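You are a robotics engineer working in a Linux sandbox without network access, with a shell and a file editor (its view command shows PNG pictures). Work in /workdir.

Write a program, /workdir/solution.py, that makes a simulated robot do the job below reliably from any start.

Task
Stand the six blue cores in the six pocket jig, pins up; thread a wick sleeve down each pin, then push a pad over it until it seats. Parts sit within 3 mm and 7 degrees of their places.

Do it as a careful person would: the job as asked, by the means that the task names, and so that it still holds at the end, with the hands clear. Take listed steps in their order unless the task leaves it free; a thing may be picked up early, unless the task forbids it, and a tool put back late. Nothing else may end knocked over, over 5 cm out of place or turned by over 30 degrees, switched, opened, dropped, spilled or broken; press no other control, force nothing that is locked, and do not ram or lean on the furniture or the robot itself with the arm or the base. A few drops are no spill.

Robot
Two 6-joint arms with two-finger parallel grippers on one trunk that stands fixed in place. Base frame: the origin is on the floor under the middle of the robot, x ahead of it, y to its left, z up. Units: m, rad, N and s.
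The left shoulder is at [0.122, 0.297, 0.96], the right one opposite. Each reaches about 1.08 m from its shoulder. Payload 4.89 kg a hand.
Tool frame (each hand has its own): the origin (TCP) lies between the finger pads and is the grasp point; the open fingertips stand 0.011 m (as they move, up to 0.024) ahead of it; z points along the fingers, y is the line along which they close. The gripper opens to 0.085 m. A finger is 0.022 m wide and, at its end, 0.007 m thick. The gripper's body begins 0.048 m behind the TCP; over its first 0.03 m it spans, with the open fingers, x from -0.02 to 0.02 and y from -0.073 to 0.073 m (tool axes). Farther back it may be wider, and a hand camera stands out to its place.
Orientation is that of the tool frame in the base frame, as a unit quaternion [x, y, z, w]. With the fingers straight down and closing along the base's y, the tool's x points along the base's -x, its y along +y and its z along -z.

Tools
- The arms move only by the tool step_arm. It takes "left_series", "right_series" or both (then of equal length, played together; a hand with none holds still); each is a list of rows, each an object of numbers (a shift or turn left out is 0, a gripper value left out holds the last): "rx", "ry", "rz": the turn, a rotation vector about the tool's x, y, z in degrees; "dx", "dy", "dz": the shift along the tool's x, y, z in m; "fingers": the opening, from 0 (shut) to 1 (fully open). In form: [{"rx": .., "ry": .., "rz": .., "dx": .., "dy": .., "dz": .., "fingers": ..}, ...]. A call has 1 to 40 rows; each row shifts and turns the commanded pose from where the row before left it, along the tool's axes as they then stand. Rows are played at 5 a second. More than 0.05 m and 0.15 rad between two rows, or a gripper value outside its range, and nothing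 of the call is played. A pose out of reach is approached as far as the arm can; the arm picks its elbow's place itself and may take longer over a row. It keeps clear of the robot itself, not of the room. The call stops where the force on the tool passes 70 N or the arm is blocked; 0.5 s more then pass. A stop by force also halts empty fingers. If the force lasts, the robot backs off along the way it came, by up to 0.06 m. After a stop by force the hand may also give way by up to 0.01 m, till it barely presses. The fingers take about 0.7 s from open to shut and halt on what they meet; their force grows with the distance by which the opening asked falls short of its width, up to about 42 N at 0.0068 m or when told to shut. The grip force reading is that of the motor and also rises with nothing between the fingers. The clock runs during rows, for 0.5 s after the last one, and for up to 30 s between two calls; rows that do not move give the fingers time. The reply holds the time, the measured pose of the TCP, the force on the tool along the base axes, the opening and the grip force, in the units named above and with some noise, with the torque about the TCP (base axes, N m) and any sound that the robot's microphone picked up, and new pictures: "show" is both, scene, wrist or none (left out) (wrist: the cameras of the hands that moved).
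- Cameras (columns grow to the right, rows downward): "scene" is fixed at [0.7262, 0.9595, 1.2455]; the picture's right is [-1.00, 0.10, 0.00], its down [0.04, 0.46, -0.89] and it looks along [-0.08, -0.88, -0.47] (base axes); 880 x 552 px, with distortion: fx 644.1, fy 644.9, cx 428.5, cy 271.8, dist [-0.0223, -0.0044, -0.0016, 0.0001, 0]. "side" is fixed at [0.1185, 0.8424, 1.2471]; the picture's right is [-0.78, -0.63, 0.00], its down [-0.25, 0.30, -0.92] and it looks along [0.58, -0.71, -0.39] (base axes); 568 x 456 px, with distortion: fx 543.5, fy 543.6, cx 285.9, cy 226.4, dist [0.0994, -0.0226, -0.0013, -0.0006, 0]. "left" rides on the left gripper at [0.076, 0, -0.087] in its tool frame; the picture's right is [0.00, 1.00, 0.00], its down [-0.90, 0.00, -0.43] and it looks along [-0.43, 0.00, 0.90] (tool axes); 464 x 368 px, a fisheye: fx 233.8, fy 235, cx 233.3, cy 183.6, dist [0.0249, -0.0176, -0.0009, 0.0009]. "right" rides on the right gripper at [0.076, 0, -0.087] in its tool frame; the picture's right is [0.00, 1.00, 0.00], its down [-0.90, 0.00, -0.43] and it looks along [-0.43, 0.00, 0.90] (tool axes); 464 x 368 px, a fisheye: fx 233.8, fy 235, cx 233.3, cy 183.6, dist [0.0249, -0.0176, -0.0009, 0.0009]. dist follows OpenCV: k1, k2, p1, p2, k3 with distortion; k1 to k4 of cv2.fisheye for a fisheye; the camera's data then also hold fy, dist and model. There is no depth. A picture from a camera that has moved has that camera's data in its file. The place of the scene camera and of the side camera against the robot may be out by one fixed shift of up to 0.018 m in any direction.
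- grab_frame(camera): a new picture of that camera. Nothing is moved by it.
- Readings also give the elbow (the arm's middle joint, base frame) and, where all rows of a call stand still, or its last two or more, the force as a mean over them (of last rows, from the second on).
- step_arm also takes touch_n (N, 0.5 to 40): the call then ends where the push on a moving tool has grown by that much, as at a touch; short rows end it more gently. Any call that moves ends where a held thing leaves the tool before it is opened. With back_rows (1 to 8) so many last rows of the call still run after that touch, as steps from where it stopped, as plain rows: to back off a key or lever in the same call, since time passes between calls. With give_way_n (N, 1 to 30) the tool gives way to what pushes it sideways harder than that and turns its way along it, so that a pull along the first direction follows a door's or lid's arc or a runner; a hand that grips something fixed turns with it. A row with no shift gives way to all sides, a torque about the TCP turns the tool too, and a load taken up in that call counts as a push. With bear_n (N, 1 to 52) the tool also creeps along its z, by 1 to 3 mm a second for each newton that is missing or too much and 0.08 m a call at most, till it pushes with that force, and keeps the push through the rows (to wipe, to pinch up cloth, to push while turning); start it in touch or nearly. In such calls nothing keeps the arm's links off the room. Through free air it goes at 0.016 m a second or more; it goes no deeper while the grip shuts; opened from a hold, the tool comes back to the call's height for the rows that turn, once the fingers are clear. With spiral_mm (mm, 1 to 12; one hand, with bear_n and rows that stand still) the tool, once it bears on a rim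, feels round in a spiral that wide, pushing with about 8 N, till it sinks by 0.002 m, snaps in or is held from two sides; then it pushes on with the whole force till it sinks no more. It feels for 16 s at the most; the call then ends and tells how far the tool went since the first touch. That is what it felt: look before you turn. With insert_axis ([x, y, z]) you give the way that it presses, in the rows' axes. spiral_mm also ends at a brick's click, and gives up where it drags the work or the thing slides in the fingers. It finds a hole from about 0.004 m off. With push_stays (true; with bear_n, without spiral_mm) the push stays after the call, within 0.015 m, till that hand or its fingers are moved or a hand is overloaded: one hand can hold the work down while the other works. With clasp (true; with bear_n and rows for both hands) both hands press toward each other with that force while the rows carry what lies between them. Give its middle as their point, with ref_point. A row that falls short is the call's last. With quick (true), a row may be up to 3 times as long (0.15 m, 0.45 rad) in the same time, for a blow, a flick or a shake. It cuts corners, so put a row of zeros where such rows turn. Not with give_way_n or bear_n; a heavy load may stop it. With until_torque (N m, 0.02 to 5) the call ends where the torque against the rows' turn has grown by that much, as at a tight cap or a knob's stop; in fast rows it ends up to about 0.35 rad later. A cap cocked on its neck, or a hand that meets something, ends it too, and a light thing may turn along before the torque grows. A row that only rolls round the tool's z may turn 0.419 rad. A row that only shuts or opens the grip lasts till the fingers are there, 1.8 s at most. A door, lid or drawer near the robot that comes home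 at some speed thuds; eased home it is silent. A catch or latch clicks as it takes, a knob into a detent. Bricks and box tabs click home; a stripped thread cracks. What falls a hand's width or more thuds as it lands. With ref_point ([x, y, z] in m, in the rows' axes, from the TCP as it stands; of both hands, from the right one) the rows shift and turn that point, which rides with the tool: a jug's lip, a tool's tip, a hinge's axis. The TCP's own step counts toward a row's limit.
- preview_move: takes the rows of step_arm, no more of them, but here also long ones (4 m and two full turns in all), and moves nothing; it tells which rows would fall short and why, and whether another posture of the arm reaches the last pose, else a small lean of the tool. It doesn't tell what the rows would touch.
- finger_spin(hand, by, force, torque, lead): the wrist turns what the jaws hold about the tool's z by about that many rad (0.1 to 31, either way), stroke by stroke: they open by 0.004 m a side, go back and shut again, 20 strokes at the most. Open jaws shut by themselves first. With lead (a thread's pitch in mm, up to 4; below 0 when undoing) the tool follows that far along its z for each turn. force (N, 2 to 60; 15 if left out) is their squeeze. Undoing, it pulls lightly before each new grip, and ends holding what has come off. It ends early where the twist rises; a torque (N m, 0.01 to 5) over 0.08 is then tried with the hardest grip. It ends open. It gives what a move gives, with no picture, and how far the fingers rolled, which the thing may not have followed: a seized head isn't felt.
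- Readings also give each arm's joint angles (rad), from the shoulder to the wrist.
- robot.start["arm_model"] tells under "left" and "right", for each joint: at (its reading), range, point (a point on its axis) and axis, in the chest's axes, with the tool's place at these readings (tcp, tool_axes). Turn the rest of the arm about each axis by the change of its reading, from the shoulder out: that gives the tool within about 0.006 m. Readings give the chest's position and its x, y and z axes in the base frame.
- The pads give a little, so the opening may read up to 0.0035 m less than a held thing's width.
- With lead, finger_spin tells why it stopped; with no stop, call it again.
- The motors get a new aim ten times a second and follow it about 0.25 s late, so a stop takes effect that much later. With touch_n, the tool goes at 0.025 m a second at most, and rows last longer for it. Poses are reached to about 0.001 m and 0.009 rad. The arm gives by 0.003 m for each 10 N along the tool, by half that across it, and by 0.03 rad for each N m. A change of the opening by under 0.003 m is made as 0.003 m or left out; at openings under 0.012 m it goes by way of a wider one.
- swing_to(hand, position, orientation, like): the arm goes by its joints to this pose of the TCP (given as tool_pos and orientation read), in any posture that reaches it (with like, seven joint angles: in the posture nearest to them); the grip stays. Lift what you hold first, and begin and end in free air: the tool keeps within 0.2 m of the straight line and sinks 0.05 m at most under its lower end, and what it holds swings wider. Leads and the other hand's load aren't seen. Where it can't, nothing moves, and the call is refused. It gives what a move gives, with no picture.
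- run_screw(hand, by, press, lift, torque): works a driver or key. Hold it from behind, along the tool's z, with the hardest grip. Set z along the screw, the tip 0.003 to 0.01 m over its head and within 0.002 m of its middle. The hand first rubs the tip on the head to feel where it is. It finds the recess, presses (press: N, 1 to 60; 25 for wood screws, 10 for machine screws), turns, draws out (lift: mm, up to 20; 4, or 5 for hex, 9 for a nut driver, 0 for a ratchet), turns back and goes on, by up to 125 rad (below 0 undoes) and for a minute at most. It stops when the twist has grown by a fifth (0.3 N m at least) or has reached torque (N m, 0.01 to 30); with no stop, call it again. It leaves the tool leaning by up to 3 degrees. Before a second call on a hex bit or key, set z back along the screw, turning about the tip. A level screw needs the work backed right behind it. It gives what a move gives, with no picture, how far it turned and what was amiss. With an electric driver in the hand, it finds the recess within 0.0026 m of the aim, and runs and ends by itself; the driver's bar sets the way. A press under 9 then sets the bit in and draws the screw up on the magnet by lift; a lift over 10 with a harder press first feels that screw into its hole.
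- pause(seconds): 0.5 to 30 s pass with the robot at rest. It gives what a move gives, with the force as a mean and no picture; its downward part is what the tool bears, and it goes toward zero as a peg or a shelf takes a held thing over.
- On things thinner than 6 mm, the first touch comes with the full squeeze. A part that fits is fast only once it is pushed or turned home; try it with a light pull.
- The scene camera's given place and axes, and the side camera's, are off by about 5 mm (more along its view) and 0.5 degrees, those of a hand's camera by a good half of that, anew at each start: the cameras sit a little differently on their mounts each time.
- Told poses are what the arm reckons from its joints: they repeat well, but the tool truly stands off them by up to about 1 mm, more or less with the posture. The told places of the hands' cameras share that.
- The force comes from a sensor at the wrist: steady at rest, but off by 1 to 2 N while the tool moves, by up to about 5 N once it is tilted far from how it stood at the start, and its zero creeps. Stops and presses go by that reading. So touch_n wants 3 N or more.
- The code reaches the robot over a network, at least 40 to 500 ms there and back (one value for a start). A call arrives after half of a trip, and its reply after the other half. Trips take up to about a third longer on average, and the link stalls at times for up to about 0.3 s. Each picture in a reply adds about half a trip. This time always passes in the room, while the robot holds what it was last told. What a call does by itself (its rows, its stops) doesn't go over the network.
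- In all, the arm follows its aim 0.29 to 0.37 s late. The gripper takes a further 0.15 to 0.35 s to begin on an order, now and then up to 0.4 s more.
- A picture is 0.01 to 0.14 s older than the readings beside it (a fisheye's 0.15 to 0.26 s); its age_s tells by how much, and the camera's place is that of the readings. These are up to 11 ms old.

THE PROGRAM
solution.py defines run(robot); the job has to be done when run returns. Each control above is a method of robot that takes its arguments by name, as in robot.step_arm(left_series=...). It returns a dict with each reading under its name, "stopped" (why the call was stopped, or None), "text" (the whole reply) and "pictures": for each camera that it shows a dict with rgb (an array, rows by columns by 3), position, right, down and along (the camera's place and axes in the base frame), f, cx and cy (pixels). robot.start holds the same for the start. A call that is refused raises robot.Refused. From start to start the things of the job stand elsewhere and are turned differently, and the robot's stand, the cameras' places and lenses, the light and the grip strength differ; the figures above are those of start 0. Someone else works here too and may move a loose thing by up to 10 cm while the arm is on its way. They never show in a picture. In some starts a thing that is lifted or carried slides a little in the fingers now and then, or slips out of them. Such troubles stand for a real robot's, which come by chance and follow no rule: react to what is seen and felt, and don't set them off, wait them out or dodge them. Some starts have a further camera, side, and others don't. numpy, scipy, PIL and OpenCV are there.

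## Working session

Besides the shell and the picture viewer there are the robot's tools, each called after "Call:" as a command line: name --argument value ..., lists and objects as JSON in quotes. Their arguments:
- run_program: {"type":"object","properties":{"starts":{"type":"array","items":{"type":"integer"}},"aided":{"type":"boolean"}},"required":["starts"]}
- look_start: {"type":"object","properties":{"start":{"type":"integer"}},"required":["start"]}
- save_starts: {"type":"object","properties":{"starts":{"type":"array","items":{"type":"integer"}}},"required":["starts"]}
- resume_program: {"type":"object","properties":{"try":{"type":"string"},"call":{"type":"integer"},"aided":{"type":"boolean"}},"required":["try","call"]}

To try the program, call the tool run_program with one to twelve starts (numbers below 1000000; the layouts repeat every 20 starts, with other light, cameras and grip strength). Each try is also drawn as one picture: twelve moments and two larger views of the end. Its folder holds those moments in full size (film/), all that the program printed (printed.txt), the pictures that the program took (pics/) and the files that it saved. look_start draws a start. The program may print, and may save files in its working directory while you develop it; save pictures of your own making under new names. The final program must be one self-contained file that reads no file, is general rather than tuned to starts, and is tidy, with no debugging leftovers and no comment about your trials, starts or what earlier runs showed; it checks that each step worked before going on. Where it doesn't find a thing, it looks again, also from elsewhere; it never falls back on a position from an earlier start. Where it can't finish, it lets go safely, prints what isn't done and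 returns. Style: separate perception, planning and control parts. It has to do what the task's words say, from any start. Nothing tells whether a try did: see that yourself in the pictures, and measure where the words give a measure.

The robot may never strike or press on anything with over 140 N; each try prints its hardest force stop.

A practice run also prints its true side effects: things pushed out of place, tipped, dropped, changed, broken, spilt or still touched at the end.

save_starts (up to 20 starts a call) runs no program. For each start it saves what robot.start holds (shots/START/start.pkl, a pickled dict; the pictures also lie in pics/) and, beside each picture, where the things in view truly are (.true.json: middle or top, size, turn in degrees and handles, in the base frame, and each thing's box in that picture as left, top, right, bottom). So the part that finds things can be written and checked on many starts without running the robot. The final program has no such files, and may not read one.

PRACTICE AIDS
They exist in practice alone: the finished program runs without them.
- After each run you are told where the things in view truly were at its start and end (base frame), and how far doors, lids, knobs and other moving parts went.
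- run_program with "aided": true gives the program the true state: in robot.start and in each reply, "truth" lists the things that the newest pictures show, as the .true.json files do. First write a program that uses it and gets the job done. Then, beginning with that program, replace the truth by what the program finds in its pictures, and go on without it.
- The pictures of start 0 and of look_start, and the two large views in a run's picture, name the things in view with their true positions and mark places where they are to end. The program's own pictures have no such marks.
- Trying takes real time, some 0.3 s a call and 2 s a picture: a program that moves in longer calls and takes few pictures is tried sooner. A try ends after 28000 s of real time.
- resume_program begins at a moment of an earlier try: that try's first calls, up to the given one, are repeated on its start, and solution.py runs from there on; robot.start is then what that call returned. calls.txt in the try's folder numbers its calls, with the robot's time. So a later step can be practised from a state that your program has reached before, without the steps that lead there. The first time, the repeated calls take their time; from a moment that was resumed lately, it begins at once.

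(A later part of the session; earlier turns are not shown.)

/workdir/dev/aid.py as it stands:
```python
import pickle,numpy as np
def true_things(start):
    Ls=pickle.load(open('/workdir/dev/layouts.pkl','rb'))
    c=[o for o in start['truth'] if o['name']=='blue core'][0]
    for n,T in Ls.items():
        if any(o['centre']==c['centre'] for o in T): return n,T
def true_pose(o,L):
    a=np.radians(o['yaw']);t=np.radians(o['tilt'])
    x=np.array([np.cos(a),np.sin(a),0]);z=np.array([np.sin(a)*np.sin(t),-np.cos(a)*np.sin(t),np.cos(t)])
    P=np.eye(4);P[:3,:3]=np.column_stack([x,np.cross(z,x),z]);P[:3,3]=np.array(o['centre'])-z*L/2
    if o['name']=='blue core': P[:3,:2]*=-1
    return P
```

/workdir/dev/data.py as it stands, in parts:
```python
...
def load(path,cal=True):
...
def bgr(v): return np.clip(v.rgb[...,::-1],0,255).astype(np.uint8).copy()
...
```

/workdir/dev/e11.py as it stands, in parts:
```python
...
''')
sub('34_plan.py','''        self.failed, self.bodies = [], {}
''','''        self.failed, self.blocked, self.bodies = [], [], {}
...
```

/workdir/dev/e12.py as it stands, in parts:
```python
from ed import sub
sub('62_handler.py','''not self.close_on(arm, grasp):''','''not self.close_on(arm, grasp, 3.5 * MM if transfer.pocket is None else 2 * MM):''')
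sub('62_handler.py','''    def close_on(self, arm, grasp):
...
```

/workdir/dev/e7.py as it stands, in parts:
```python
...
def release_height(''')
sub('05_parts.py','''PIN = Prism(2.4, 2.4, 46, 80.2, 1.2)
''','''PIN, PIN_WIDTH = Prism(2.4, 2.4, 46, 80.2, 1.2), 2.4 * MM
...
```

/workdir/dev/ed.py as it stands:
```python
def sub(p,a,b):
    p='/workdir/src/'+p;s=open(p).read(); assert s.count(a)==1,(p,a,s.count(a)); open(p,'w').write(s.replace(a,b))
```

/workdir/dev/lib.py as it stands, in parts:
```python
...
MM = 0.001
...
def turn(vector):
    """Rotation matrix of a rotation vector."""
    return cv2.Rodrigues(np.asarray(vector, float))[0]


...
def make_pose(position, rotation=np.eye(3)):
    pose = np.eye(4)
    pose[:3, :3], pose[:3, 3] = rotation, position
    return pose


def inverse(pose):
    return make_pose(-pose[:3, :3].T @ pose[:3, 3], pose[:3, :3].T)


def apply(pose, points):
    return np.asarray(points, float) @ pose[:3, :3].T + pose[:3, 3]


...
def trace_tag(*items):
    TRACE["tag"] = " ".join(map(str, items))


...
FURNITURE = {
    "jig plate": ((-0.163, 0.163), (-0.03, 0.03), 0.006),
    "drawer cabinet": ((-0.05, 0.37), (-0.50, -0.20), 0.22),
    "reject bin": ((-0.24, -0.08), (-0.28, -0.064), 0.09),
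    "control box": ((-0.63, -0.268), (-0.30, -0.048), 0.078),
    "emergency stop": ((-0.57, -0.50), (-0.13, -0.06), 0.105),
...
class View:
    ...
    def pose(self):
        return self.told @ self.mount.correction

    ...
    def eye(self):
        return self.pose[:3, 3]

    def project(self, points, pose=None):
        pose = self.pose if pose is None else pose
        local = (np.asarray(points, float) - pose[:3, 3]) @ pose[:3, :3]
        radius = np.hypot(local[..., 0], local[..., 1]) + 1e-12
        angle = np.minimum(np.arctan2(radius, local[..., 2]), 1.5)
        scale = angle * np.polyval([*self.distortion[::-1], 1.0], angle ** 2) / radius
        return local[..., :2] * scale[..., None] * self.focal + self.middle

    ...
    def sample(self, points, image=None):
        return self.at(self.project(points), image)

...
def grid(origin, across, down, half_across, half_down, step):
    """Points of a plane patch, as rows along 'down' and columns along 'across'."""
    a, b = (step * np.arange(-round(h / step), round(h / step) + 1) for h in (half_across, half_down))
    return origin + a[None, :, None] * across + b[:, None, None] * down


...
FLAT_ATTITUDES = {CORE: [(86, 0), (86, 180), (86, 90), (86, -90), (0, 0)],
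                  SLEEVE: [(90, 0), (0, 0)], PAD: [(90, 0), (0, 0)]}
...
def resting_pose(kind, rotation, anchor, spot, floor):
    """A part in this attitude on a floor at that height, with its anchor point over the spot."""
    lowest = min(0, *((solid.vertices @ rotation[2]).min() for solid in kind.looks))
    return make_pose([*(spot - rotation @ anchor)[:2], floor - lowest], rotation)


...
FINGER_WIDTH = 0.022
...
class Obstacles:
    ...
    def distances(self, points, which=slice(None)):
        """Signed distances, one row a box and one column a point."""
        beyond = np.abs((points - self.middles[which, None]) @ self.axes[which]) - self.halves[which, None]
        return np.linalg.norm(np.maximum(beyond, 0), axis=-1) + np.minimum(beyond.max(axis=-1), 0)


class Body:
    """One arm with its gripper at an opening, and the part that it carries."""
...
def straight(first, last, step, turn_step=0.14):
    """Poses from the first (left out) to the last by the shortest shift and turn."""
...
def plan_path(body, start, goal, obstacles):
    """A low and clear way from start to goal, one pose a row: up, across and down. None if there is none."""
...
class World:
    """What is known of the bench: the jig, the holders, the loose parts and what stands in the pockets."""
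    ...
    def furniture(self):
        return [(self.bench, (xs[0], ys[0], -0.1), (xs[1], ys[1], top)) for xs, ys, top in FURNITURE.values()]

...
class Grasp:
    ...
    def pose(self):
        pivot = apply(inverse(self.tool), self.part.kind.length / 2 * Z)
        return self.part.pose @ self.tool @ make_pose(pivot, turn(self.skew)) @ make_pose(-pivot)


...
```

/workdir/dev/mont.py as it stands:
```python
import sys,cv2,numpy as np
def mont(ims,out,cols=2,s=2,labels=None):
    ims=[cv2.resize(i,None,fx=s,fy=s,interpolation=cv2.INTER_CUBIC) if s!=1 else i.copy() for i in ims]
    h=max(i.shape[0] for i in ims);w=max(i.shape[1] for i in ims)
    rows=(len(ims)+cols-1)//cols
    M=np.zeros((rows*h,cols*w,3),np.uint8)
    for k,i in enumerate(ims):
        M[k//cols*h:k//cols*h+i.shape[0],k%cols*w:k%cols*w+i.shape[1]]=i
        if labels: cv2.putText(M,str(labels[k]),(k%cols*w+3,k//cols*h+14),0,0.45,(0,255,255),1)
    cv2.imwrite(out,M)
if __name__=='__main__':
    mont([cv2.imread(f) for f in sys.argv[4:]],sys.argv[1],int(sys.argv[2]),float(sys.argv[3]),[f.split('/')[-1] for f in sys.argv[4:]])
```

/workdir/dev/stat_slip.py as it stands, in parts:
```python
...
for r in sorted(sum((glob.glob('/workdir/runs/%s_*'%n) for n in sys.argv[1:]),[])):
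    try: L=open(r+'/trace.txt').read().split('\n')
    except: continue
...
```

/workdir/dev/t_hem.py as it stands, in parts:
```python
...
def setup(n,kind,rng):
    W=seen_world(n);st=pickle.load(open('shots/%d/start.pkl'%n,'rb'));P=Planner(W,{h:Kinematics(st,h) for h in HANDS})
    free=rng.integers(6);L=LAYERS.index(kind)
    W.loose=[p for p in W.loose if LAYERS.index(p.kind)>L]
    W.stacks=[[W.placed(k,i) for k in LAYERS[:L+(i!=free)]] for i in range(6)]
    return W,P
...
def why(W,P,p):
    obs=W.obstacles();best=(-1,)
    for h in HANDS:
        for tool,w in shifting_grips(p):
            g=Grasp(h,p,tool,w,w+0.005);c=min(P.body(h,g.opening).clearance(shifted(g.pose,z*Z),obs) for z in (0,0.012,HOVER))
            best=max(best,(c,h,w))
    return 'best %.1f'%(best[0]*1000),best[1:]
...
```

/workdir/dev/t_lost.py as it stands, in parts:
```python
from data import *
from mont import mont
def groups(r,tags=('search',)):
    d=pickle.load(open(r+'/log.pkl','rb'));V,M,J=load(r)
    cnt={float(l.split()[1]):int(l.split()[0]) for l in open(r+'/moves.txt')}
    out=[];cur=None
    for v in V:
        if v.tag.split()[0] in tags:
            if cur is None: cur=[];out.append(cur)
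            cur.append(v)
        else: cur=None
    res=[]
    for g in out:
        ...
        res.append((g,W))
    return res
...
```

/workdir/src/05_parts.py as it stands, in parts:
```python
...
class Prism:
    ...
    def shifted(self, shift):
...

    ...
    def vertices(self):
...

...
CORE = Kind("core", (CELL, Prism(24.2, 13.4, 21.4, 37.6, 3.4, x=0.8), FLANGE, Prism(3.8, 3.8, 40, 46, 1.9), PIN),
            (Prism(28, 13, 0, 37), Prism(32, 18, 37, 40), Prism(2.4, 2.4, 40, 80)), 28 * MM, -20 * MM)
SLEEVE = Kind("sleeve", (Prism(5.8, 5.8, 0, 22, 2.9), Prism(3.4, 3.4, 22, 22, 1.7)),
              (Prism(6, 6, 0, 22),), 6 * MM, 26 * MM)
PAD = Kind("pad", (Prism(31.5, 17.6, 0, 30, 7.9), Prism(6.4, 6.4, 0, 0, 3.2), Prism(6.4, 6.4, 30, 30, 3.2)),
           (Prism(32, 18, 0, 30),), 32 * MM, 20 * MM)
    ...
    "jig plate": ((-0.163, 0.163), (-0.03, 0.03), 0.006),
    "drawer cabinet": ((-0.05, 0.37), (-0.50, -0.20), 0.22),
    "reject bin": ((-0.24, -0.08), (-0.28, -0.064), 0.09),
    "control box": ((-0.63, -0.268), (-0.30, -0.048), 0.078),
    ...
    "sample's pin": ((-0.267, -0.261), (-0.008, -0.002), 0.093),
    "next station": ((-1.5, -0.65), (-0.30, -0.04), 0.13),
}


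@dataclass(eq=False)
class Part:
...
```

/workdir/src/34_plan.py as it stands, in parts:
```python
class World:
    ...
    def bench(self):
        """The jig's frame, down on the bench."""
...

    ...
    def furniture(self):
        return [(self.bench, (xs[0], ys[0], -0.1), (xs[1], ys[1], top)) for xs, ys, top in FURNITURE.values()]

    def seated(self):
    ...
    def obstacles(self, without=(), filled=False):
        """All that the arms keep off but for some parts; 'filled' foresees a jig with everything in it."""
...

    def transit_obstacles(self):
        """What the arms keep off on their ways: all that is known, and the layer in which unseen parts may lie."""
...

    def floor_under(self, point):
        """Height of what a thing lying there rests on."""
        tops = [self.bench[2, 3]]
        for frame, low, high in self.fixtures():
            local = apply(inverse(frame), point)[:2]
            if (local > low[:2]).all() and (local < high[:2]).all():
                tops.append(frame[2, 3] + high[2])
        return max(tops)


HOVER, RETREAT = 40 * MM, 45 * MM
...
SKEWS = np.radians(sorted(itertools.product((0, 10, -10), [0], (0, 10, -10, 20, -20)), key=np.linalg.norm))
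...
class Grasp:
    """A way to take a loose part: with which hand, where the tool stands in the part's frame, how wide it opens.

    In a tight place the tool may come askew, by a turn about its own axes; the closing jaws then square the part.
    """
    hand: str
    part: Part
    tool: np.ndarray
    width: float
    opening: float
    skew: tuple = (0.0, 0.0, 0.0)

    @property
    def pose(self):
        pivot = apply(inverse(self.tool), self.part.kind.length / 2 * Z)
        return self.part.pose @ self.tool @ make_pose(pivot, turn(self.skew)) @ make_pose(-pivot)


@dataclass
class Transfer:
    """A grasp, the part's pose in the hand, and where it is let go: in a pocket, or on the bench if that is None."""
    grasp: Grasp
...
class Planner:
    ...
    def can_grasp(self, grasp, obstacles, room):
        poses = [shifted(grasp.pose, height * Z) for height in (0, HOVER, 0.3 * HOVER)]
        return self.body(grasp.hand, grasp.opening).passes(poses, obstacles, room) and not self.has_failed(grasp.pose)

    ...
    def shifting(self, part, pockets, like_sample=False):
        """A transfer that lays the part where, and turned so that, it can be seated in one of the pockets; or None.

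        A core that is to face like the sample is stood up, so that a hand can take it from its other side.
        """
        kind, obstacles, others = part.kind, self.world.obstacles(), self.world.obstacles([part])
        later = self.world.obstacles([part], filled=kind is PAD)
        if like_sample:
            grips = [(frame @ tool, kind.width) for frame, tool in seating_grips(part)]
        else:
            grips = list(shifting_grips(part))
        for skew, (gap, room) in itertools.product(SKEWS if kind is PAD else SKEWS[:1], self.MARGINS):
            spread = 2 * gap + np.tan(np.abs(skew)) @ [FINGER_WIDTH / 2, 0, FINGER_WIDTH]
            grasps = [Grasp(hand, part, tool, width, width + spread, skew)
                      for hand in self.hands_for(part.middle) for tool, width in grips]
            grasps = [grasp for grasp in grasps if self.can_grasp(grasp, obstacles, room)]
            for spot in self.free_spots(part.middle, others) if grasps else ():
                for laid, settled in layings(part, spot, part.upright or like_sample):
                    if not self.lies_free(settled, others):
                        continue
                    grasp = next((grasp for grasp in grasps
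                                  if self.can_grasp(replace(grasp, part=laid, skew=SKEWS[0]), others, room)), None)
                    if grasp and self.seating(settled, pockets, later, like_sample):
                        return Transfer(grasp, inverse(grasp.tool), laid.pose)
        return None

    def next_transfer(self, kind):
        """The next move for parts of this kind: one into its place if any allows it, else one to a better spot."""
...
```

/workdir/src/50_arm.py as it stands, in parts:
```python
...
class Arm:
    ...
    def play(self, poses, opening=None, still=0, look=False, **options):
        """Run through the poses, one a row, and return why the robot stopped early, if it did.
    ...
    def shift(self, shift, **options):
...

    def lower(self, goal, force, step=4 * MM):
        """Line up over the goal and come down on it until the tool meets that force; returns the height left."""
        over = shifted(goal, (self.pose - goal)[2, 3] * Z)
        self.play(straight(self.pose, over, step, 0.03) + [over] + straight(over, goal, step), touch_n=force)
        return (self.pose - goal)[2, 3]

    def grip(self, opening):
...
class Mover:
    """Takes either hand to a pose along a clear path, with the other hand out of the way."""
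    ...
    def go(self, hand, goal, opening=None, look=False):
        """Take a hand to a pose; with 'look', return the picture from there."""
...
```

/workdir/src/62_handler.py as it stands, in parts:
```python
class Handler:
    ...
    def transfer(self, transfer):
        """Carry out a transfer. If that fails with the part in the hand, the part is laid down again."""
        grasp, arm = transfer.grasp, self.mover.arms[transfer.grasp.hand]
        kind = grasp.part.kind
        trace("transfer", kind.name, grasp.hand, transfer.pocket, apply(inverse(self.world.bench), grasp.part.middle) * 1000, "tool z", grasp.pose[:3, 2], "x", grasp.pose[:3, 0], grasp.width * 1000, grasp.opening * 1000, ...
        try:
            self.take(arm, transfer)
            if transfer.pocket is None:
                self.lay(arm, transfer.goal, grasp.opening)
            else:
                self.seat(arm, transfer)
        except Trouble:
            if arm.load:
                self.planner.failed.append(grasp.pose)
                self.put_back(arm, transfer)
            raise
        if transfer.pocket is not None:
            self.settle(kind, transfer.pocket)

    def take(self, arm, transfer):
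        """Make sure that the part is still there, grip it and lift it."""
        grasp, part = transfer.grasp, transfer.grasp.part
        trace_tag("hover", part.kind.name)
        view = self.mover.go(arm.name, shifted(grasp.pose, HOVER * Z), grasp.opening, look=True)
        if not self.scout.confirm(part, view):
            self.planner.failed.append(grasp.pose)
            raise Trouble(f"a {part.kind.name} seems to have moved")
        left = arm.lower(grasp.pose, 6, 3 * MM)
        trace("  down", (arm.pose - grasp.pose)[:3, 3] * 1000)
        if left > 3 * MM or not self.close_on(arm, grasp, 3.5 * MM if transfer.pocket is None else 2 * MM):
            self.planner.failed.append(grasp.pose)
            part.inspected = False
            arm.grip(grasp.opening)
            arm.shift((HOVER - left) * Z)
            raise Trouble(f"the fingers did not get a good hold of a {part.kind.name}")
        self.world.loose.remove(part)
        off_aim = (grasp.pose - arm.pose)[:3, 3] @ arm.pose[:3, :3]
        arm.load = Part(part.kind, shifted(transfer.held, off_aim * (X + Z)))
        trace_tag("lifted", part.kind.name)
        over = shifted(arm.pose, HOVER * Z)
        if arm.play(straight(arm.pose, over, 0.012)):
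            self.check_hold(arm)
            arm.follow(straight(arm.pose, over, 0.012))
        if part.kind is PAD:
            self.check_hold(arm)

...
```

```bash
cd /workdir; python3 - <<'EOF'
import pickle,glob
seen={}
for f in ['runs/032_start620/log.pkl','runs/031_start620/log.pkl','runs/028_start522/log.pkl']:
    L=pickle.load(open(f,'rb'))
    for v in L['views']:
        for o in v[5] or []:
            if any(w in o['name'] for w in('cabinet','bin','key','stop')): seen.setdefault((f[5:17],o['name']),o)
for k in sorted(seen): print(k,{a:b for a,b in seen[k].items() if a not in('name','box')})
EOF
ls runs/032_start620/pics | grep png | tail -22 | tr '\n' ' '; cat dev/t_ov.py | head -40; cat dev/data.py | head -50
```

```text
('028_start522', 'counter zero key') {'centre': [0.84, -0.398, 0.825], 'handles': [[0.84, -0.398, 0.83]], 'moves': 'slides', 'axis': [0.0, 0.0, -1.0], 'now': -0.0, 'shut_open': [0.0, 0.005]}
('028_start522', 'emergency stop') {'centre': [0.833, -0.475, 0.843], 'handles': [[0.833, -0.475, 0.846]], 'moves': 'slides', 'axis': [0.0, 0.0, -1.0], 'now': -0.0, 'shut_open': [0.0, 0.009]}
('031_start620', 'bottom third parts cabinet drawer') {'centre': [1.125, 0.271, 0.788], 'handles': [[1.042, 0.271, 0.803]], 'moves': 'slides', 'axis': [-1.0, 0.0, 0.0], 'now': 0.0, 'shut_open': [0.0, 0.125]}
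('031_start620', 'middle third parts cabinet drawer') {'centre': [1.125, 0.271, 0.858], 'handles': [[1.042, 0.271, 0.874]], 'moves': 'slides', 'axis': [-1.0, 0.0, 0.0], 'now': 0.0, 'shut_open': [0.0, 0.125]}
('031_start620', 'top third parts cabinet drawer') {'centre': [1.125, 0.271, 0.929], 'handles': [[1.042, 0.271, 0.944]], 'moves': 'slides', 'axis': [-1.0, 0.0, 0.0], 'now': 0.0, 'shut_open': [0.0, 0.125]}
337_left.png 338_left.png 339_left.png 340_left.png 341_left.png 342_left.png 344_left.png 345_left.png 347_right.png 348_right.png 349_right.png 351_left.png 352_left.png 353_left.png 354_left.png 358_left.png 359_left.png 360_left.png 362_left.png 366_left.png 367_left.png 368_left.png from t_lost import *
r='/workdir/runs/018_start13';ims=[]
for g,W in groups(r,('inspect',)):
    for k in range(0,len(g)-2,3):
        v=g[k:k+3]
        if v[0].tag!='inspect sleeve' or ims: continue
        T=[P for w in v for P in truths(w,SLEEVE) if abs(P[2,2])<0.5]
        if not T: continue
        m=Part(SLEEVE,T[0]).middle
        if np.linalg.norm(v[0].eye-m)>0.17: continue
        P,s=fit_loose(SLEEVE,v,m,W.floor_under(m),True);print(s,TRACE['fit'],stands_out(Part(SLEEVE,P),v))
        ims=[overlay(w,[],m,26,8) for w in v]+[overlay(w,[(SLEEVE.looks,P)],m,26,8) for w in v]
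mont(ims,'/tmp/a.png',3,1)
import pickle,sys,glob,json
sys.path.insert(0,'/workdir/dev')
from lib import *
def survey_dir(n):
    return sorted(glob.glob('/workdir/runs/00[789]_start%d'%n))[-1]
def load(path,cal=True):
    d=pickle.load(open(path+'/log.pkl','rb'))
    M={}
    for h,(nom,cor,J) in d['cal'].items():
        M[h]=Mount(nom,cor if cal else np.eye(4),cal)
    V=[]
    for t,h,tag,pic,op,truth in d['views']:
        v=View(pic,M[h],op);v.tag=tag;v.hand=h;v.time=t;v.truth=truth;V.append(v)
    return V,M,{h:c[2] for h,c in d['cal'].items()}
def truth0(n):
    out={}
    for f in glob.glob('/workdir/shots/%d/**/*.true.json'%n,recursive=True):
        t=json.load(open(f))
        for o in (t if isinstance(t,list) else t['things']):
            out[(o['name'],tuple(o.get('centre',o.get('top'))))]=o
    return list(out.values())
def bgr(v): return np.clip(v.rgb[...,::-1],0,255).astype(np.uint8).copy()
import lib,copy
lib.trace=lambda *a:None
def recal(path):
    V,M,J=load(path,False);J2={}
    for h in HANDS:
        J2[h]=calibrate([v for v in V if v.hand==h and v.tag=='cal'],J[h]);M[h].calibrated=True
    for v in V: v._clear=None
    return V,M,J2
def overlay(v,items,centre=None,half=50,s=5):
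    c=v.project(items[0][1][:3,3] if centre is None else centre);x0,y0=(np.rint(c)-half).astype(int)
    im=cv2.copyMakeBorder(bgr(v),300,300,300,300,0)[max(y0+300,0):y0+300+2*half,max(x0+300,0):x0+300+2*half]
    if im.shape[:2]!=(2*half,2*half): return np.zeros((2*half*s,2*half*s,3),np.uint8)
    im=cv2.resize(im,None,fx=s,fy=s,interpolation=cv2.INTER_CUBIC)
    for k,(solids,pose) in enumerate(items):
        p,_,_=outline(solids,v,pose)
        if len(p)==0: continue
        for q in (v.project(apply(pose,p))-[x0,y0]+0.5)*s-0.5: cv2.circle(im,tuple(np.rint(q*4).astype(int)),4,[(0,0,255),(0,255,255),(255,0,255)][k%3],-1,cv2.LINE_AA,2)
    return im
from aid import true_pose
NAME={'core':'blue core','sleeve':'long wick sleeve','pad':'bored pad'}
KIND={'core':CORE,'sleeve':SLEEVE,'pad':PAD}
def truths(v,kind): return [true_pose(o,kind.length) for o in v.truth or [] if o['name']==NAME[kind.name]]
def nearest_true(v,kind,p):
    T=truths(v,kind)
    return min(T,key=lambda P:np.linalg.norm(Part(kind,P).middle-p)) if T else None
def free6(P,kind,s=0.005,a=0.1): return motions(Part(kind,P).middle,np.eye(3)*s,np.eye(3)*a)
```

```bash
cd /workdir; cat > dev/t_cab.py <<'EOF'
from data import *
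from mont import mont
V,M,J=load('/workdir/runs/032_start620')
print([(i,v.tag,v.eye.round(3)) for i,v in enumerate(V) if v.hand=='left'])
ims=[]
def sheet(v,o,a,b,ha,hb,step,ticks):
    g=grid(np.array(o),a,b,ha,hb,step); im=np.clip(v.sample(g)[...,::-1]*1.3,0,255).astype(np.uint8).copy()
    ca=np.array(o)@a; cb=np.array(o)@b
    for t in np.arange(np.ceil((ca-ha)/ticks),(ca+ha)/ticks):
        x=int((t*ticks-ca+ha)/step); cv2.line(im,(x,0),(x,12),(0,0,255)); cv2.putText(im,'%d'%abs(round(t*ticks*1000)),(x+2,22),0,0.35,(0,255,255))
    for t in np.arange(np.ceil((cb-hb)/0.01),(cb+hb)/0.01):
        y=int((t*0.01-cb+hb)/step); cv2.line(im,(0,y),(im.shape[1],y),(0,0,160)); cv2.putText(im,'%d'%abs(round(t*10)),(2,y-2),0,0.35,(0,255,255))
    return im
sel=[v for v in V if v.hand=='left' and v.tag.startswith(('inspect','hover'))]
for v in (sel[0],sel[1],sel[3],sel[-4]):
    ims.append(sheet(v,[1.04,0.27,0.805],Y,X,0.11,0.03,0.0004,0.02))
    ims.append(sheet(v,[1.04,0.27,0.76],Y,X,0.11,0.03,0.0004,0.02))
mont(ims,'/tmp/a.png',2,1)
EOF
cd dev; python3 t_cab.py
```

```text
[(0, 'search', array([0.88, 0.2 , 0.91])), (1, 'search', array([0.86, 0.27, 0.9 ])), (2, 'search', array([0.88, 0.33, 0.91])), (3, 'search', array([0.75, 0.13, 1.02])), (4, 'search', array([0.75, 0.31, 1.02])), (5, 'search', array([0.75, 0.49, 1.02])), (6, 'search', array([0.82, 0.45, 1.01])), (10, 'inspect sleeve', array([0.88, 0.19, 0.93])), (11, 'inspect sleeve', array([0.9 , 0.27, 0.91])), (12, 'inspect sleeve', array([0.89, 0.35, 0.94])), (13, 'hover sleeve', array([0.91, 0.27, 0.87])), (14, 'inspect sleeve', array([0.88, 0.19, 0.94])), (15, 'inspect sleeve', array([0.9 , 0.27, 0.91])), (16, 'inspect sleeve', array([0.89, 0.35, 0.94])), (17, 'hover sleeve', array([0.9 , 0.27, 0.84])), (18, 'inspect sleeve',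 array([0.89, 0.19, 0.94])), (19, 'inspect sleeve', array([0.9 , 0.27, 0.91])), (20, 'inspect sleeve', array([0.89, 0.35, 0.94]))]
```

View /tmp/a.png

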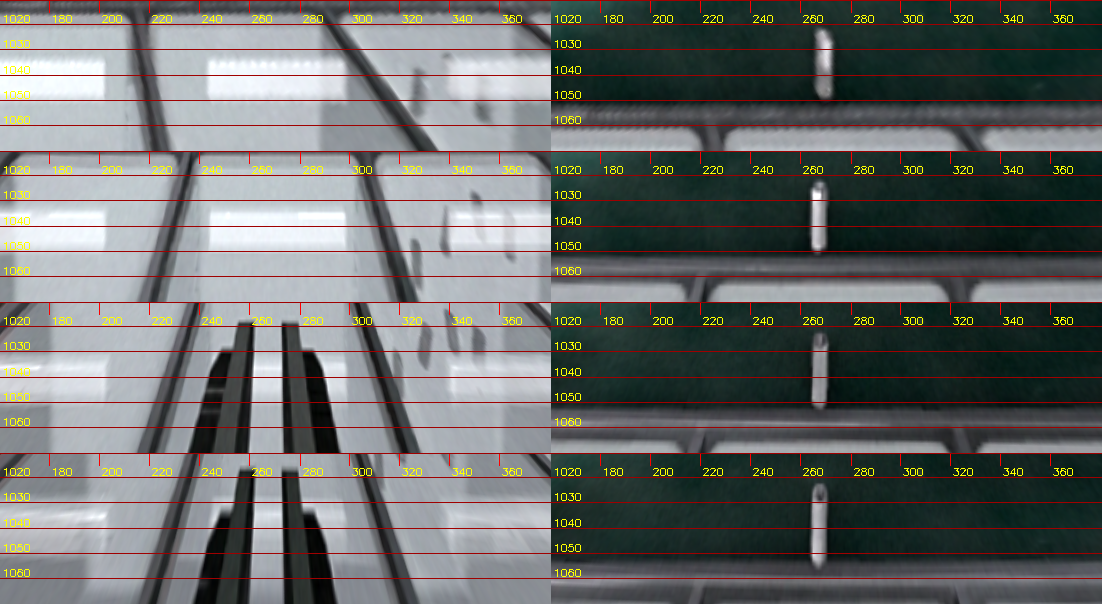

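```bash
cd /workdir; for f in runs/0*/trace.txt; do grep -H "transfer sleeve" $f | grep -v " 16\. *\]\| 15\.[0-9]* *\]\| 16\.[0-9]* *\]" | cut -c1-130; done | awk '{print}' | sed 's/runs\///; s/\/trace.txt//; s/transfer sleeve//' | cut -c1-110 | head -70; cat dev/t_hem.py
```

```text
018_start13:2580.7 #665  left 3 [24.05 78.45 14.88] tool z [ 0.04 -0.71 -0.71] x [ 0.04 -0.71  0.71]
019_start5:630.7 #193  left 4 [-5.48 48.09 11.  ] tool z [ 0.  0. -1.] x [-1.  0.  0.] 6.0 16.0 [0. 
019_start7:794.1 #226  left 0 [ -8.07 114.43  14.88] tool z [-0.01  0.71 -0.71] x [-0.01  0.71  0.71
020_start110:553.8 #163  right 4 [-53.44 106.11  14.88] tool z [ 0.7  -0.11 -0.71] x [ 0.7  -0.11  0
020_start119:1383.5 #354  left 2 [77.54 99.54 14.88] tool z [ 0.54 -0.46 -0.71] x [ 0.54 -0.46  0.71
020_start119:1452.5 #372  left 2 [78.93 98.52 14.88] tool z [ 0.56 -0.43 -0.71] x [ 0.56 -0.43  0.71
023_start308:741.7 #184  left 5 [-17.91  91.62  23.  ] tool z [ 0.  0. -1.] x [-1.  0.  0.] 6.0 16.0
023_start308:975.2 #258  right None [120.08 -45.71   2.88] tool z [-0. -0. -1.] x [-1.    0.08  0.  
023_start308:1018.5 #270  left 2 [150.02 110.44   2.88] tool z [ 0.71  0.01 -0.71] x [0.71 0.01 0.71
023_start308:1124.3 #300  left 2 [-27.19  30.01   8.88] tool z [ 0.71 -0.05 -0.71] x [ 0.71 -0.05  0
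028_start522:1050.8 #14  left None [-16.85  37.24   2.88] tool z [ 0. -0. -1.] x [-0.99 -0.12  0.  ]
028_start522:1096.2 #26  right 0 [-68.89 129.64   2.88] tool z [ 0.71  0.01 -0.71] x [0.71 0.01 0.71
032_start620:1001.5 #15  left None [ 106.89 -192.65    2.88] tool z [ 0.5  -0.01 -0.87] x [-0.87  0.
032_start620:1016.8 #22  left None [ 106.61 -192.73    2.88] tool z [ 0.64 -0.   -0.77] x [-0.77  0.
import sys,time;sys.path.insert(0,'/workdir/dev')
from t_plan import *
def setup(n,kind,rng):
    W=seen_world(n);st=pickle.load(open('shots/%d/start.pkl'%n,'rb'));P=Planner(W,{h:Kinematics(st,h) for h in HANDS})
    free=rng.integers(6);L=LAYERS.index(kind)
    W.loose=[p for p in W.loose if LAYERS.index(p.kind)>L]
    W.stacks=[[W.placed(k,i) for k in LAYERS[:L+(i!=free)]] for i in range(6)]
    return W,P
def sample(W,kind,rng,hug):
    obs=W.obstacles()
    while True:
        spot=apply(W.bench,[rng.uniform(-0.3,0.3),rng.uniform(-0.07,0.16),0]);yaw=rng.uniform(0,2*np.pi)
        if hug:
            c=rng.integers(4);gap=rng.uniform(0,0.006)+kind.width/2;s=rng.choice([-1,1])
            F,half,lim=[(W.bench,0.030,0.15),(W.bench,0.030,0.15),(W.bench,0.014,0.14),(W.holders[RACK].pose,0.02,0.1)][c]
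            spot=apply(F,[rng.uniform(-lim,lim),s*(half+gap),0]);yaw=np.arctan2(F[1,0],F[0,0])+np.pi/2+rng.normal()*0.08
        fl=W.floor_under(spot)
        R=turn(Z*yaw)@turn(X*np.radians(FLAT_ATTITUDES[kind][0][0]))
        p=Part(kind,resting_pose(kind,R,kind.length/2*Z,spot,fl))
        pts=apply(p.pose,np.vstack([s.vertices for s in kind.looks]))
        if obs.distances(pts).min()>-0.0002: return p
def why(W,P,p):
    obs=W.obstacles();best=(-1,)
    for h in HANDS:
        for tool,w in shifting_grips(p):
            g=Grasp(h,p,tool,w,w+0.005);c=min(P.body(h,g.opening).clearance(shifted(g.pose,z*Z),obs) for z in (0,0.012,HOVER))
            best=max(best,(c,h,w))
    return 'best %.1f'%(best[0]*1000),best[1:]
if __name__=='__main__':
    kind={'s':SLEEVE,'p':PAD,'c':CORE}[sys.argv[1]];hug=int(sys.argv[2]);rng=np.random.default_rng(int(sys.argv[4]) if len(sys.argv)>4 else 0);bad=0;N=int(sys.argv[3]);ways={}
    for k in range(N):
        n=k%20;W,P=setup(n,kind,rng);p=sample(W,kind,rng,hug);W.loose.append(p);t0=time.time();T=P.next_transfer(kind)
        key='none' if T is None else 'direct' if T.pocket is not None else 'w%d'%round(T.grasp.width*1000);ways[key]=ways.get(key,0)+1
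        if T is None:
            loc=inverse(W.bench)@p.pose;r=apply(inverse(W.holders[RACK].pose),p.middle)
            print(n,'at',(apply(inverse(W.bench),p.middle)*1000).round(),'axis %.0f'%(np.degrees(np.arctan2(loc[1,2],loc[0,2]))%180),'rack',(r[:2]*1000).round(),why(W,P,p),flush=True)
    print(sys.argv[1:],ways)
```

```bash
cd /workdir; python3 - <<'EOF'
import pickle,glob,numpy as np,re
from collections import defaultdict
S=defaultdict(set)
for f in sorted(glob.glob('runs/0[012]*/log.pkl'))[:140]:
    try: L=pickle.load(open(f,'rb'))
    except Exception as e: continue
    if 'cal' not in L: continue
    J=L['cal']['left'][2]
    if J is None: continue
    j=np.round(J[:3,3]/0.01)*0.01; n=int(re.search(r'start(\d+)',f).group(1))%20
    for v in L['views']:
        for o in v[5] or []:
            if 'cabinet' in o['name'] and 'bottom' in o['name']:
                h=np.array(o['handles'][0])-j; S[o['name'],round(h[1]*1000),round(-h[0]*1000)].add(n)
            if o['name']=='reject bin':
                h=np.array(o['centre'])-j; S[o['name'],round(h[1]*1000),round(-h[0]*1000),str(o.get('size')),o.get('yaw')].add(n)
for k in sorted(S): print(k,sorted(S[k]))
EOF
```

```text
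('bottom left parts cabinet drawer', 305, -202) [1, 6, 10, 13, 14, 16]
('bottom right parts cabinet drawer', 14, -202) [6, 9]
('bottom second parts cabinet drawer', 208, -202) [6, 10, 16]
('bottom third parts cabinet drawer', 111, -202) [9]
('reject bin', -160, -170, '[0.153, 0.203, 0.085]', -90.0) [1, 2, 4, 6, 7, 8, 9, 10, 13, 14, 16, 17, 18, 19]
```

```bash
cd /workdir; cat > dev/t_furn.py <<'EOF'
from data import *
from mont import mont
import itertools
V,M,J=load('/workdir/runs/032_start620');W=World();W.jig=J['left']
ims=[]
for i in (0,3,7,8):
    v=V[i];s=1.5;im=cv2.resize(bgr(v),None,fx=s,fy=s,interpolation=cv2.INTER_CUBIC)
    for (F,lo,hi),name in zip(W.furniture(),FURNITURE):
        lo=np.array(lo,float);lo[2]=max(lo[2],0);C=np.array(list(itertools.product(*zip(lo,hi))))
        for a,b in itertools.combinations(C,2):
            if (a!=b).sum()==1:
                P=apply(F,np.linspace(a,b,60));ok=((P-v.eye)@v.pose[:3,2]>0.03)
                for q in (v.project(P[ok])+0.5)*s-0.5: cv2.circle(im,tuple(np.rint(q).astype(int)),1,(0,255,255),-1)
    ims.append(im)
mont(ims,'/tmp/a.png',2,1)
EOF
cd dev; python3 t_furn.py
```

```text
(no output)
```

View /tmp/a.png

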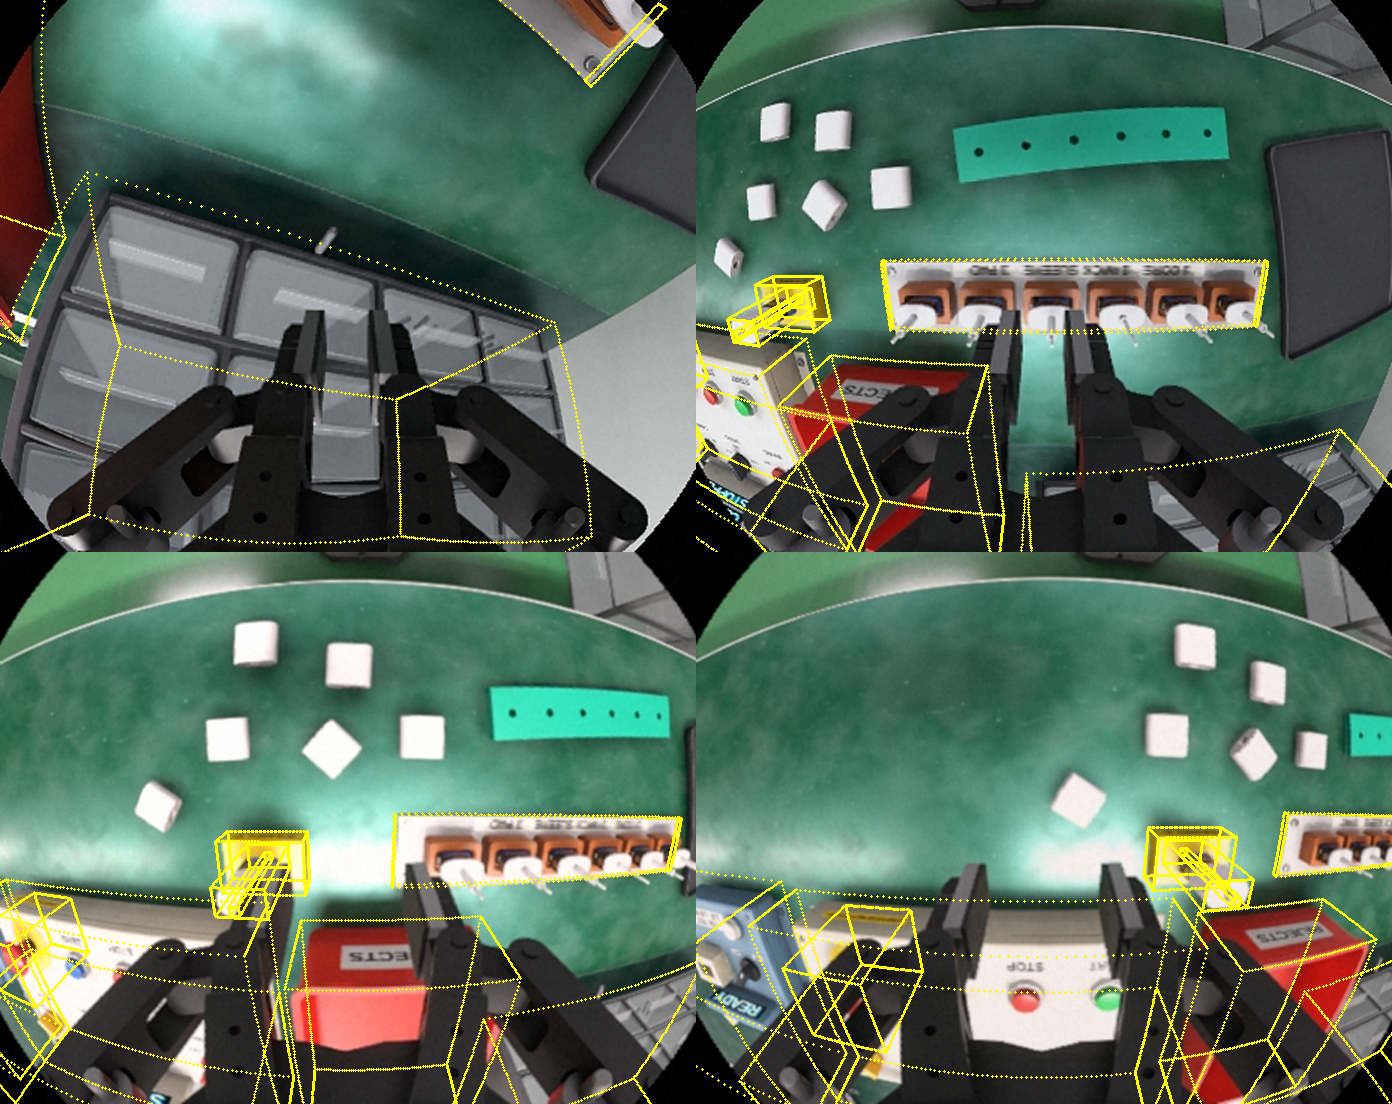

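```bash
cd /workdir/dev; cat > /tmp/e1.py <<'EOF'
from ed import sub
sub('05_parts.py','''    "drawer cabinet": ((-0.05, 0.37), (-0.50, -0.20), 0.22),
''','''    "drawer cabinet": ((-0.05, 0.37), (-0.50, -0.208), 0.22),
''')
sub('05_parts.py','''    "next station": ((-1.5, -0.65), (-0.30, -0.04), 0.13),
}
''','''    "next station": ((-1.5, -0.65), (-0.30, -0.04), 0.13),
}
DRAWER_HANDLES = ((-0.02, -0.21, 0.038), (0.34, -0.192, 0.19))      # low and high corner; they overhang the bench
''')
sub('34_plan.py','''        return [(self.bench, (xs[0], ys[0], -0.1), (xs[1], ys[1], top)) for xs, ys, top in FURNITURE.values()]
''','''        boxes = [((xs[0], ys[0], -0.1), (xs[1], ys[1], top)) for xs, ys, top in FURNITURE.values()]
        return [(self.bench, low, high) for low, high in (*boxes, DRAWER_HANDLES)]
''')
sub('34_plan.py','''            local = apply(inverse(frame), point)[:2]
            if (local > low[:2]).all() and (local < high[:2]).all():
''','''            local = apply(inverse(frame), point)
            if (local[:2] > low[:2]).all() and (local[:2] < high[:2]).all() and local[2] > low[2] - 10 * MM:
''')
sub('34_plan.py','''    In a tight place the tool may come askew, by a turn about its own axes; the closing jaws then square the part.
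    """''','''    In a tight place the tool may come askew, by a turn about its own axes; the closing jaws then square the part.
    It comes straight down, or along its fingers where something overhangs the part.
    """''')
sub('34_plan.py','''    skew: tuple = (0.0, 0.0, 0.0)

''','''    skew: tuple = (0.0, 0.0, 0.0)
    overhung: bool = False

''')
sub('34_plan.py','''        return self.part.pose @ self.tool @ make_pose(pivot, turn(self.skew)) @ make_pose(-pivot)
''','''        return self.part.pose @ self.tool @ make_pose(pivot, turn(self.skew)) @ make_pose(-pivot)

    @property
    def way_out(self):
        return -self.pose[:3, 2] if self.overhung else Z
''')
sub('34_plan.py','''        poses = [shifted(grasp.pose, height * Z) for height in (0, HOVER, 0.3 * HOVER)]
''','''        poses = [shifted(grasp.pose, height * grasp.way_out) for height in (0, HOVER, 0.3 * HOVER)]
''')
sub('34_plan.py','''        for skew, (gap, room) in itertools.product(SKEWS if kind is PAD else SKEWS[:1], self.MARGINS):
            spread = 2 * gap + np.tan(np.abs(skew)) @ [FINGER_WIDTH / 2, 0, FINGER_WIDTH]
            grasps = [Grasp(hand, part, tool, width, width + spread, skew)
''','''        ways = [(skew, False) for skew in (SKEWS if kind is PAD else SKEWS[:1])] + [(SKEWS[0], True)]
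        for (skew, overhung), (gap, room) in itertools.product(ways, self.MARGINS):
            spread = 2 * gap + np.tan(np.abs(skew)) @ [FINGER_WIDTH / 2, 0, FINGER_WIDTH]
            grasps = [Grasp(hand, part, tool, width, width + spread, skew, overhung)
''')
sub('34_plan.py','''                    grasp = next((grasp for grasp in grasps
                                  if self.can_grasp(replace(grasp, part=laid, skew=SKEWS[0]), others, room)), None)
''','''                    there = dict(part=laid, skew=SKEWS[0], overhung=False)
                    fitting = (grasp for grasp in grasps if self.can_grasp(replace(grasp, **there), others, room))
                    grasp = next(fitting, None)
''')
sub('50_arm.py','''    def lower(self, goal, force, step=4 * MM):
        """Line up over the goal and come down on it until the tool meets that force; returns the height left."""
        over = shifted(goal, (self.pose - goal)[2, 3] * Z)
        self.play(straight(self.pose, over, step, 0.03) + [over] + straight(over, goal, step), touch_n=force)
        return (self.pose - goal)[2, 3]
''','''    def lower(self, goal, force, step=4 * MM, up=Z):
        """Line up over the goal and come down on it until the tool meets that force; returns the height left."""
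        over = shifted(goal, ((self.pose - goal)[:3, 3] @ up) * up)
        self.play(straight(self.pose, over, step, 0.03) + [over] + straight(over, goal, step), touch_n=force)
        return (self.pose - goal)[:3, 3] @ up
''')
sub('62_handler.py','''        grasp, part = transfer.grasp, transfer.grasp.part
        trace_tag("hover", part.kind.name)
        view = self.mover.go(arm.name, shifted(grasp.pose, HOVER * Z), grasp.opening, look=True)
''','''        grasp, part, up = transfer.grasp, transfer.grasp.part, transfer.grasp.way_out
        trace_tag("hover", part.kind.name)
        view = self.mover.go(arm.name, shifted(grasp.pose, HOVER * up), grasp.opening, look=True)
''')
sub('62_handler.py','''        left = arm.lower(grasp.pose, 6, 3 * MM)
''','''        left = arm.lower(grasp.pose, 6, 3 * MM, up)
''')
sub('62_handler.py','''            arm.shift((HOVER - left) * Z)
''','''            arm.shift((HOVER - left) * up)
''')
sub('62_handler.py','''        over = shifted(arm.pose, HOVER * Z)
        if arm.play''','''        over = shifted(arm.pose, HOVER * up)
        if arm.play''')
sub('62_handler.py','''np.degrees(grasp.skew))
''','''np.degrees(grasp.skew), grasp.overhung)
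''')
EOF
PYTHONPATH=. python3 /tmp/e1.py; python3 build.py exp_r620.py; cat > t_hem2.py <<'EOF'
from t_hem import *
def sample2(W,kind,rng,mode):
    obs=W.obstacles()
    while True:
        yaw=rng.uniform(0,2*np.pi)
        if mode=='cab': spot=[rng.uniform(-0.04,0.25),rng.uniform(-0.21,-0.17),0]
        elif mode=='back': spot=[rng.uniform(-0.2,0.2),rng.uniform(-0.17,-0.03),0]
        elif mode=='near': spot=[(rng.integers(6)-2.5)*0.048+rng.normal()*0.035,rng.normal()*0.04,0]
        spot=apply(W.bench,spot);fl=W.floor_under(spot)
        if fl>W.bench[2,3]+0.02: continue
        R=turn(Z*yaw)@turn(X*np.radians(FLAT_ATTITUDES[kind][0][0]))
        p=Part(kind,resting_pose(kind,R,kind.length/2*Z,spot,fl))
        pts=apply(p.pose,np.vstack([np.linspace(*s.vertices.reshape(2,-1,3),5).reshape(-1,3) for s in kind.looks]))
        if obs.distances(pts).min()>-0.0002: return p
if __name__=='__main__':
    kind={'s':SLEEVE,'p':PAD,'c':CORE}[sys.argv[1]];mode=sys.argv[2];N=int(sys.argv[3]);rng=np.random.default_rng(1);ways={};tm=0
    for k in range(N):
        n=k%20;W,P=setup(n,kind,rng);p=sample2(W,kind,rng,mode);W.loose.append(p);t0=time.time();T=P.next_transfer(kind);tm=max(tm,time.time()-t0)
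        key='none' if T is None else 'direct' if T.pocket is not None else 'w%d%s'%(round(T.grasp.width*1000),'o'*T.grasp.overhung)
        if T:
            g=T.grasp;hov=shifted(g.pose,HOVER*g.way_out)
            if plan_path(Body(P.kinematics[g.hand],g.opening,None,0.3),Mover.PARKED[g.hand],hov,W.transit_obstacles()) is None: key='nopath'
        ways[key]=ways.get(key,0)+1
        if key in('none','nopath'):
            loc=inverse(W.bench)@p.pose
            print(n,key,'at',(apply(inverse(W.bench),p.middle)*1000).round(),'axis %.0f'%(np.degrees(np.arctan2(loc[1,2],loc[0,2]))%180),'jigx %.2f'%W.jig[0,3],why(W,P,p),flush=True)
    print(sys.argv[1:],ways,'max time %.0f'%tm)
EOF
cd ..; (timeout 550 python3 dev/t_hem2.py s cab 40 > /tmp/h1.txt 2>&1 &  timeout 550 python3 dev/t_hem2.py s near 80 > /tmp/h2.txt 2>&1; wait); cat /tmp/h1.txt /tmp/h2.txt
```

```text
0 none at [   2. -172.    3.] axis 162 jigx 0.84 ('best -4.2', ('left', np.float64(0.022)))
2 none at [ -32. -180.    3.] axis 18 jigx 0.74 ('best -19.8', ('left', np.float64(0.022)))
3 none at [  56. -178.    3.] axis 14 jigx 0.79 ('best -5.2', ('left', np.float64(0.022)))
4 none at [  -1. -194.    3.] axis 163 jigx 0.79 ('best -13.8', ('left', np.float64(0.022)))
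6 none at [ 244. -172.    3.] axis 175 jigx 0.89 ('best -5.7', ('left', np.float64(0.022)))
8 none at [ 185. -185.    3.] axis 44 jigx 0.69 ('best -7.0', ('left', 0.006))
9 none at [ -29. -189.    3.] axis 150 jigx 0.89 ('best -1000.0', ('right', np.float64(0.022)))
10 none at [ 146. -176.    3.] axis 22 jigx 0.79 ('best -5.2', ('left', np.float64(0.022)))
11 none at [  35. -176.    3.] axis 33 jigx 0.69 ('best -7.5', ('right', np.float64(0.022)))
12 none at [ 178. -204.    3.] axis 4 jigx 0.74 ('best -13.9', ('left', np.float64(0.022)))
17 none at [   4. -191.    3.] axis 167 jigx 0.69 ('best -13.5', ('right', np.float64(0.022)))
0 none at [   8. -195.    3.] axis 117 jigx 0.84 ('best -10.5', ('left', 0.006))
1 none at [  -9. -185.    3.] axis 152 jigx 0.79 ('best -12.6', ('left', np.float64(0.022)))
3 none at [ 143. -178.    3.] axis 132 jigx 0.79 ('best 0.1', ('left', 0.006))
4 none at [  17. -170.    3.] axis 16 jigx 0.79 ('best -3.0', ('left', np.float64(0.022)))
6 none at [  82. -183.    3.] axis 135 jigx 0.89 ('best -1000.0', ('right', np.float64(0.022)))
7 none at [ 130. -176.    3.] axis 164 jigx 0.84 ('best -4.9', ('left', np.float64(0.022)))
8 none at [  90. -195.    3.] axis 131 jigx 0.69 ('best -11.3', ('left', 0.006))
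9 none at [  19. -199.    3.] axis 40 jigx 0.89 ('best -1000.0', ('right', np.float64(0.022)))
12 none at [ 160. -190.    3.] axis 150 jigx 0.74 ('best -13.6', ('left', np.float64(0.022)))
14 none at [  76. -198.    3.] axis 167 jigx 0.74 ('best -13.9', ('left', np.float64(0.022)))
15 none at [  -4. -181.    3.] axis 125 jigx 0.79 ('best -13.9', ('left', 0.006))
16 none at [  27. -176.    3.] axis 141 jigx 0.84 ('best -11.8', ('left', np.float64(0.022)))
17 none at [ 243. -185.    3.] axis 140 jigx 0.69 ('best -11.8', ('left', 0.006))
18 none at [  50. -194.    3.] axis 8 jigx 0.84 ('best -1000.0', ('right', np.float64(0.022)))
19 none at [  18. -170.    3.] axis 159 jigx 0.79 ('best -4.2', ('left', np.float64(0.022)))
['s', 'cab', '40'] {'none': 26, 'w6': 11, 'direct': 3} max time 1
1 none at [-91.  23.   9.] axis 152 jigx 0.79 ('best -0.8', ('right', 0.006))
2 none at [25. 22.  9.] axis 10 jigx 0.74 ('best -0.4', ('right', np.float64(0.022)))
6 none at [-19. -27.   9.] axis 51 jigx 0.89 ('best -3.7', ('left', 0.006))
11 none at [-48. -26.   9.] axis 119 jigx 0.69 ('best -3.6', ('right', 0.006))
6 none at [-69. -62.   3.] axis 38 jigx 0.89 ('best -0.9', ('left', 0.006))
7 none at [-101.  -43.    3.] axis 22 jigx 0.84 ('best -5.5', ('left', 0.006))
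9 none at [110.  20.   9.] axis 14 jigx 0.89 ('best -1.4', ('left', np.float64(0.022)))
10 none at [-102.  -46.    3.] axis 69 jigx 0.79 ('best -2.2', ('right', 0.006))
14 none at [ -0. -19.   9.] axis 7 jigx 0.74 ('best -0.8', ('left', np.float64(0.022)))
16 none at [-56. -25.   9.] axis 139 jigx 0.84 ('best -5.0', ('right', 0.006))
17 none at [-11. -28.   9.] axis 154 jigx 0.69 ('best -1.9', ('right', np.float64(0.022)))
19 none at [-22. -25.   9.] axis 53 jigx 0.79 ('best -3.2', ('right', 0.006))
2 none at [-51. -53.   3.] axis 8 jigx 0.74 ('best -2.1', ('right', np.float64(0.022)))
6 none at [ 25. -48.   3.] axis 120 jigx 0.89 ('best -1.7', ('left', 0.006))
10 none at [ 17. -40.   3.] axis 41 jigx 0.79 ('best -2.2', ('left', 0.006))
12 none at [-37. -24.   9.] axis 151 jigx 0.74 ('best -2.4', ('left', 0.006))
13 none at [-127.  -27.    9.] axis 37 jigx 0.84 ('best -7.2', ('right', np.float64(0.022)))
14 none at [-15. -45.   3.] axis 26 jigx 0.74 ('best -0.8', ('left', 0.006))
8 none at [-104.  -44.    3.] axis 64 jigx 0.69 ('best -2.7', ('right', 0.006))
13 none at [104. -22.   9.] axis 162 jigx 0.84 ('best -1.2', ('left', np.float64(0.022)))
17 none at [-104.  -19.    9.] axis 29 jigx 0.69 ('best -7.1', ('right', 0.006))
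18 none at [-33. -29.   9.] axis 132 jigx 0.84 ('best -2.5', ('left', 0.006))
19 none at [-177.  -22.    3.] axis 110 jigx 0.79 ('best -0.1', ('right', 0.006))
['s', 'near', '80'] {'w22': 16, 'none': 23, 'direct': 19, 'w6': 22} max time 9
```

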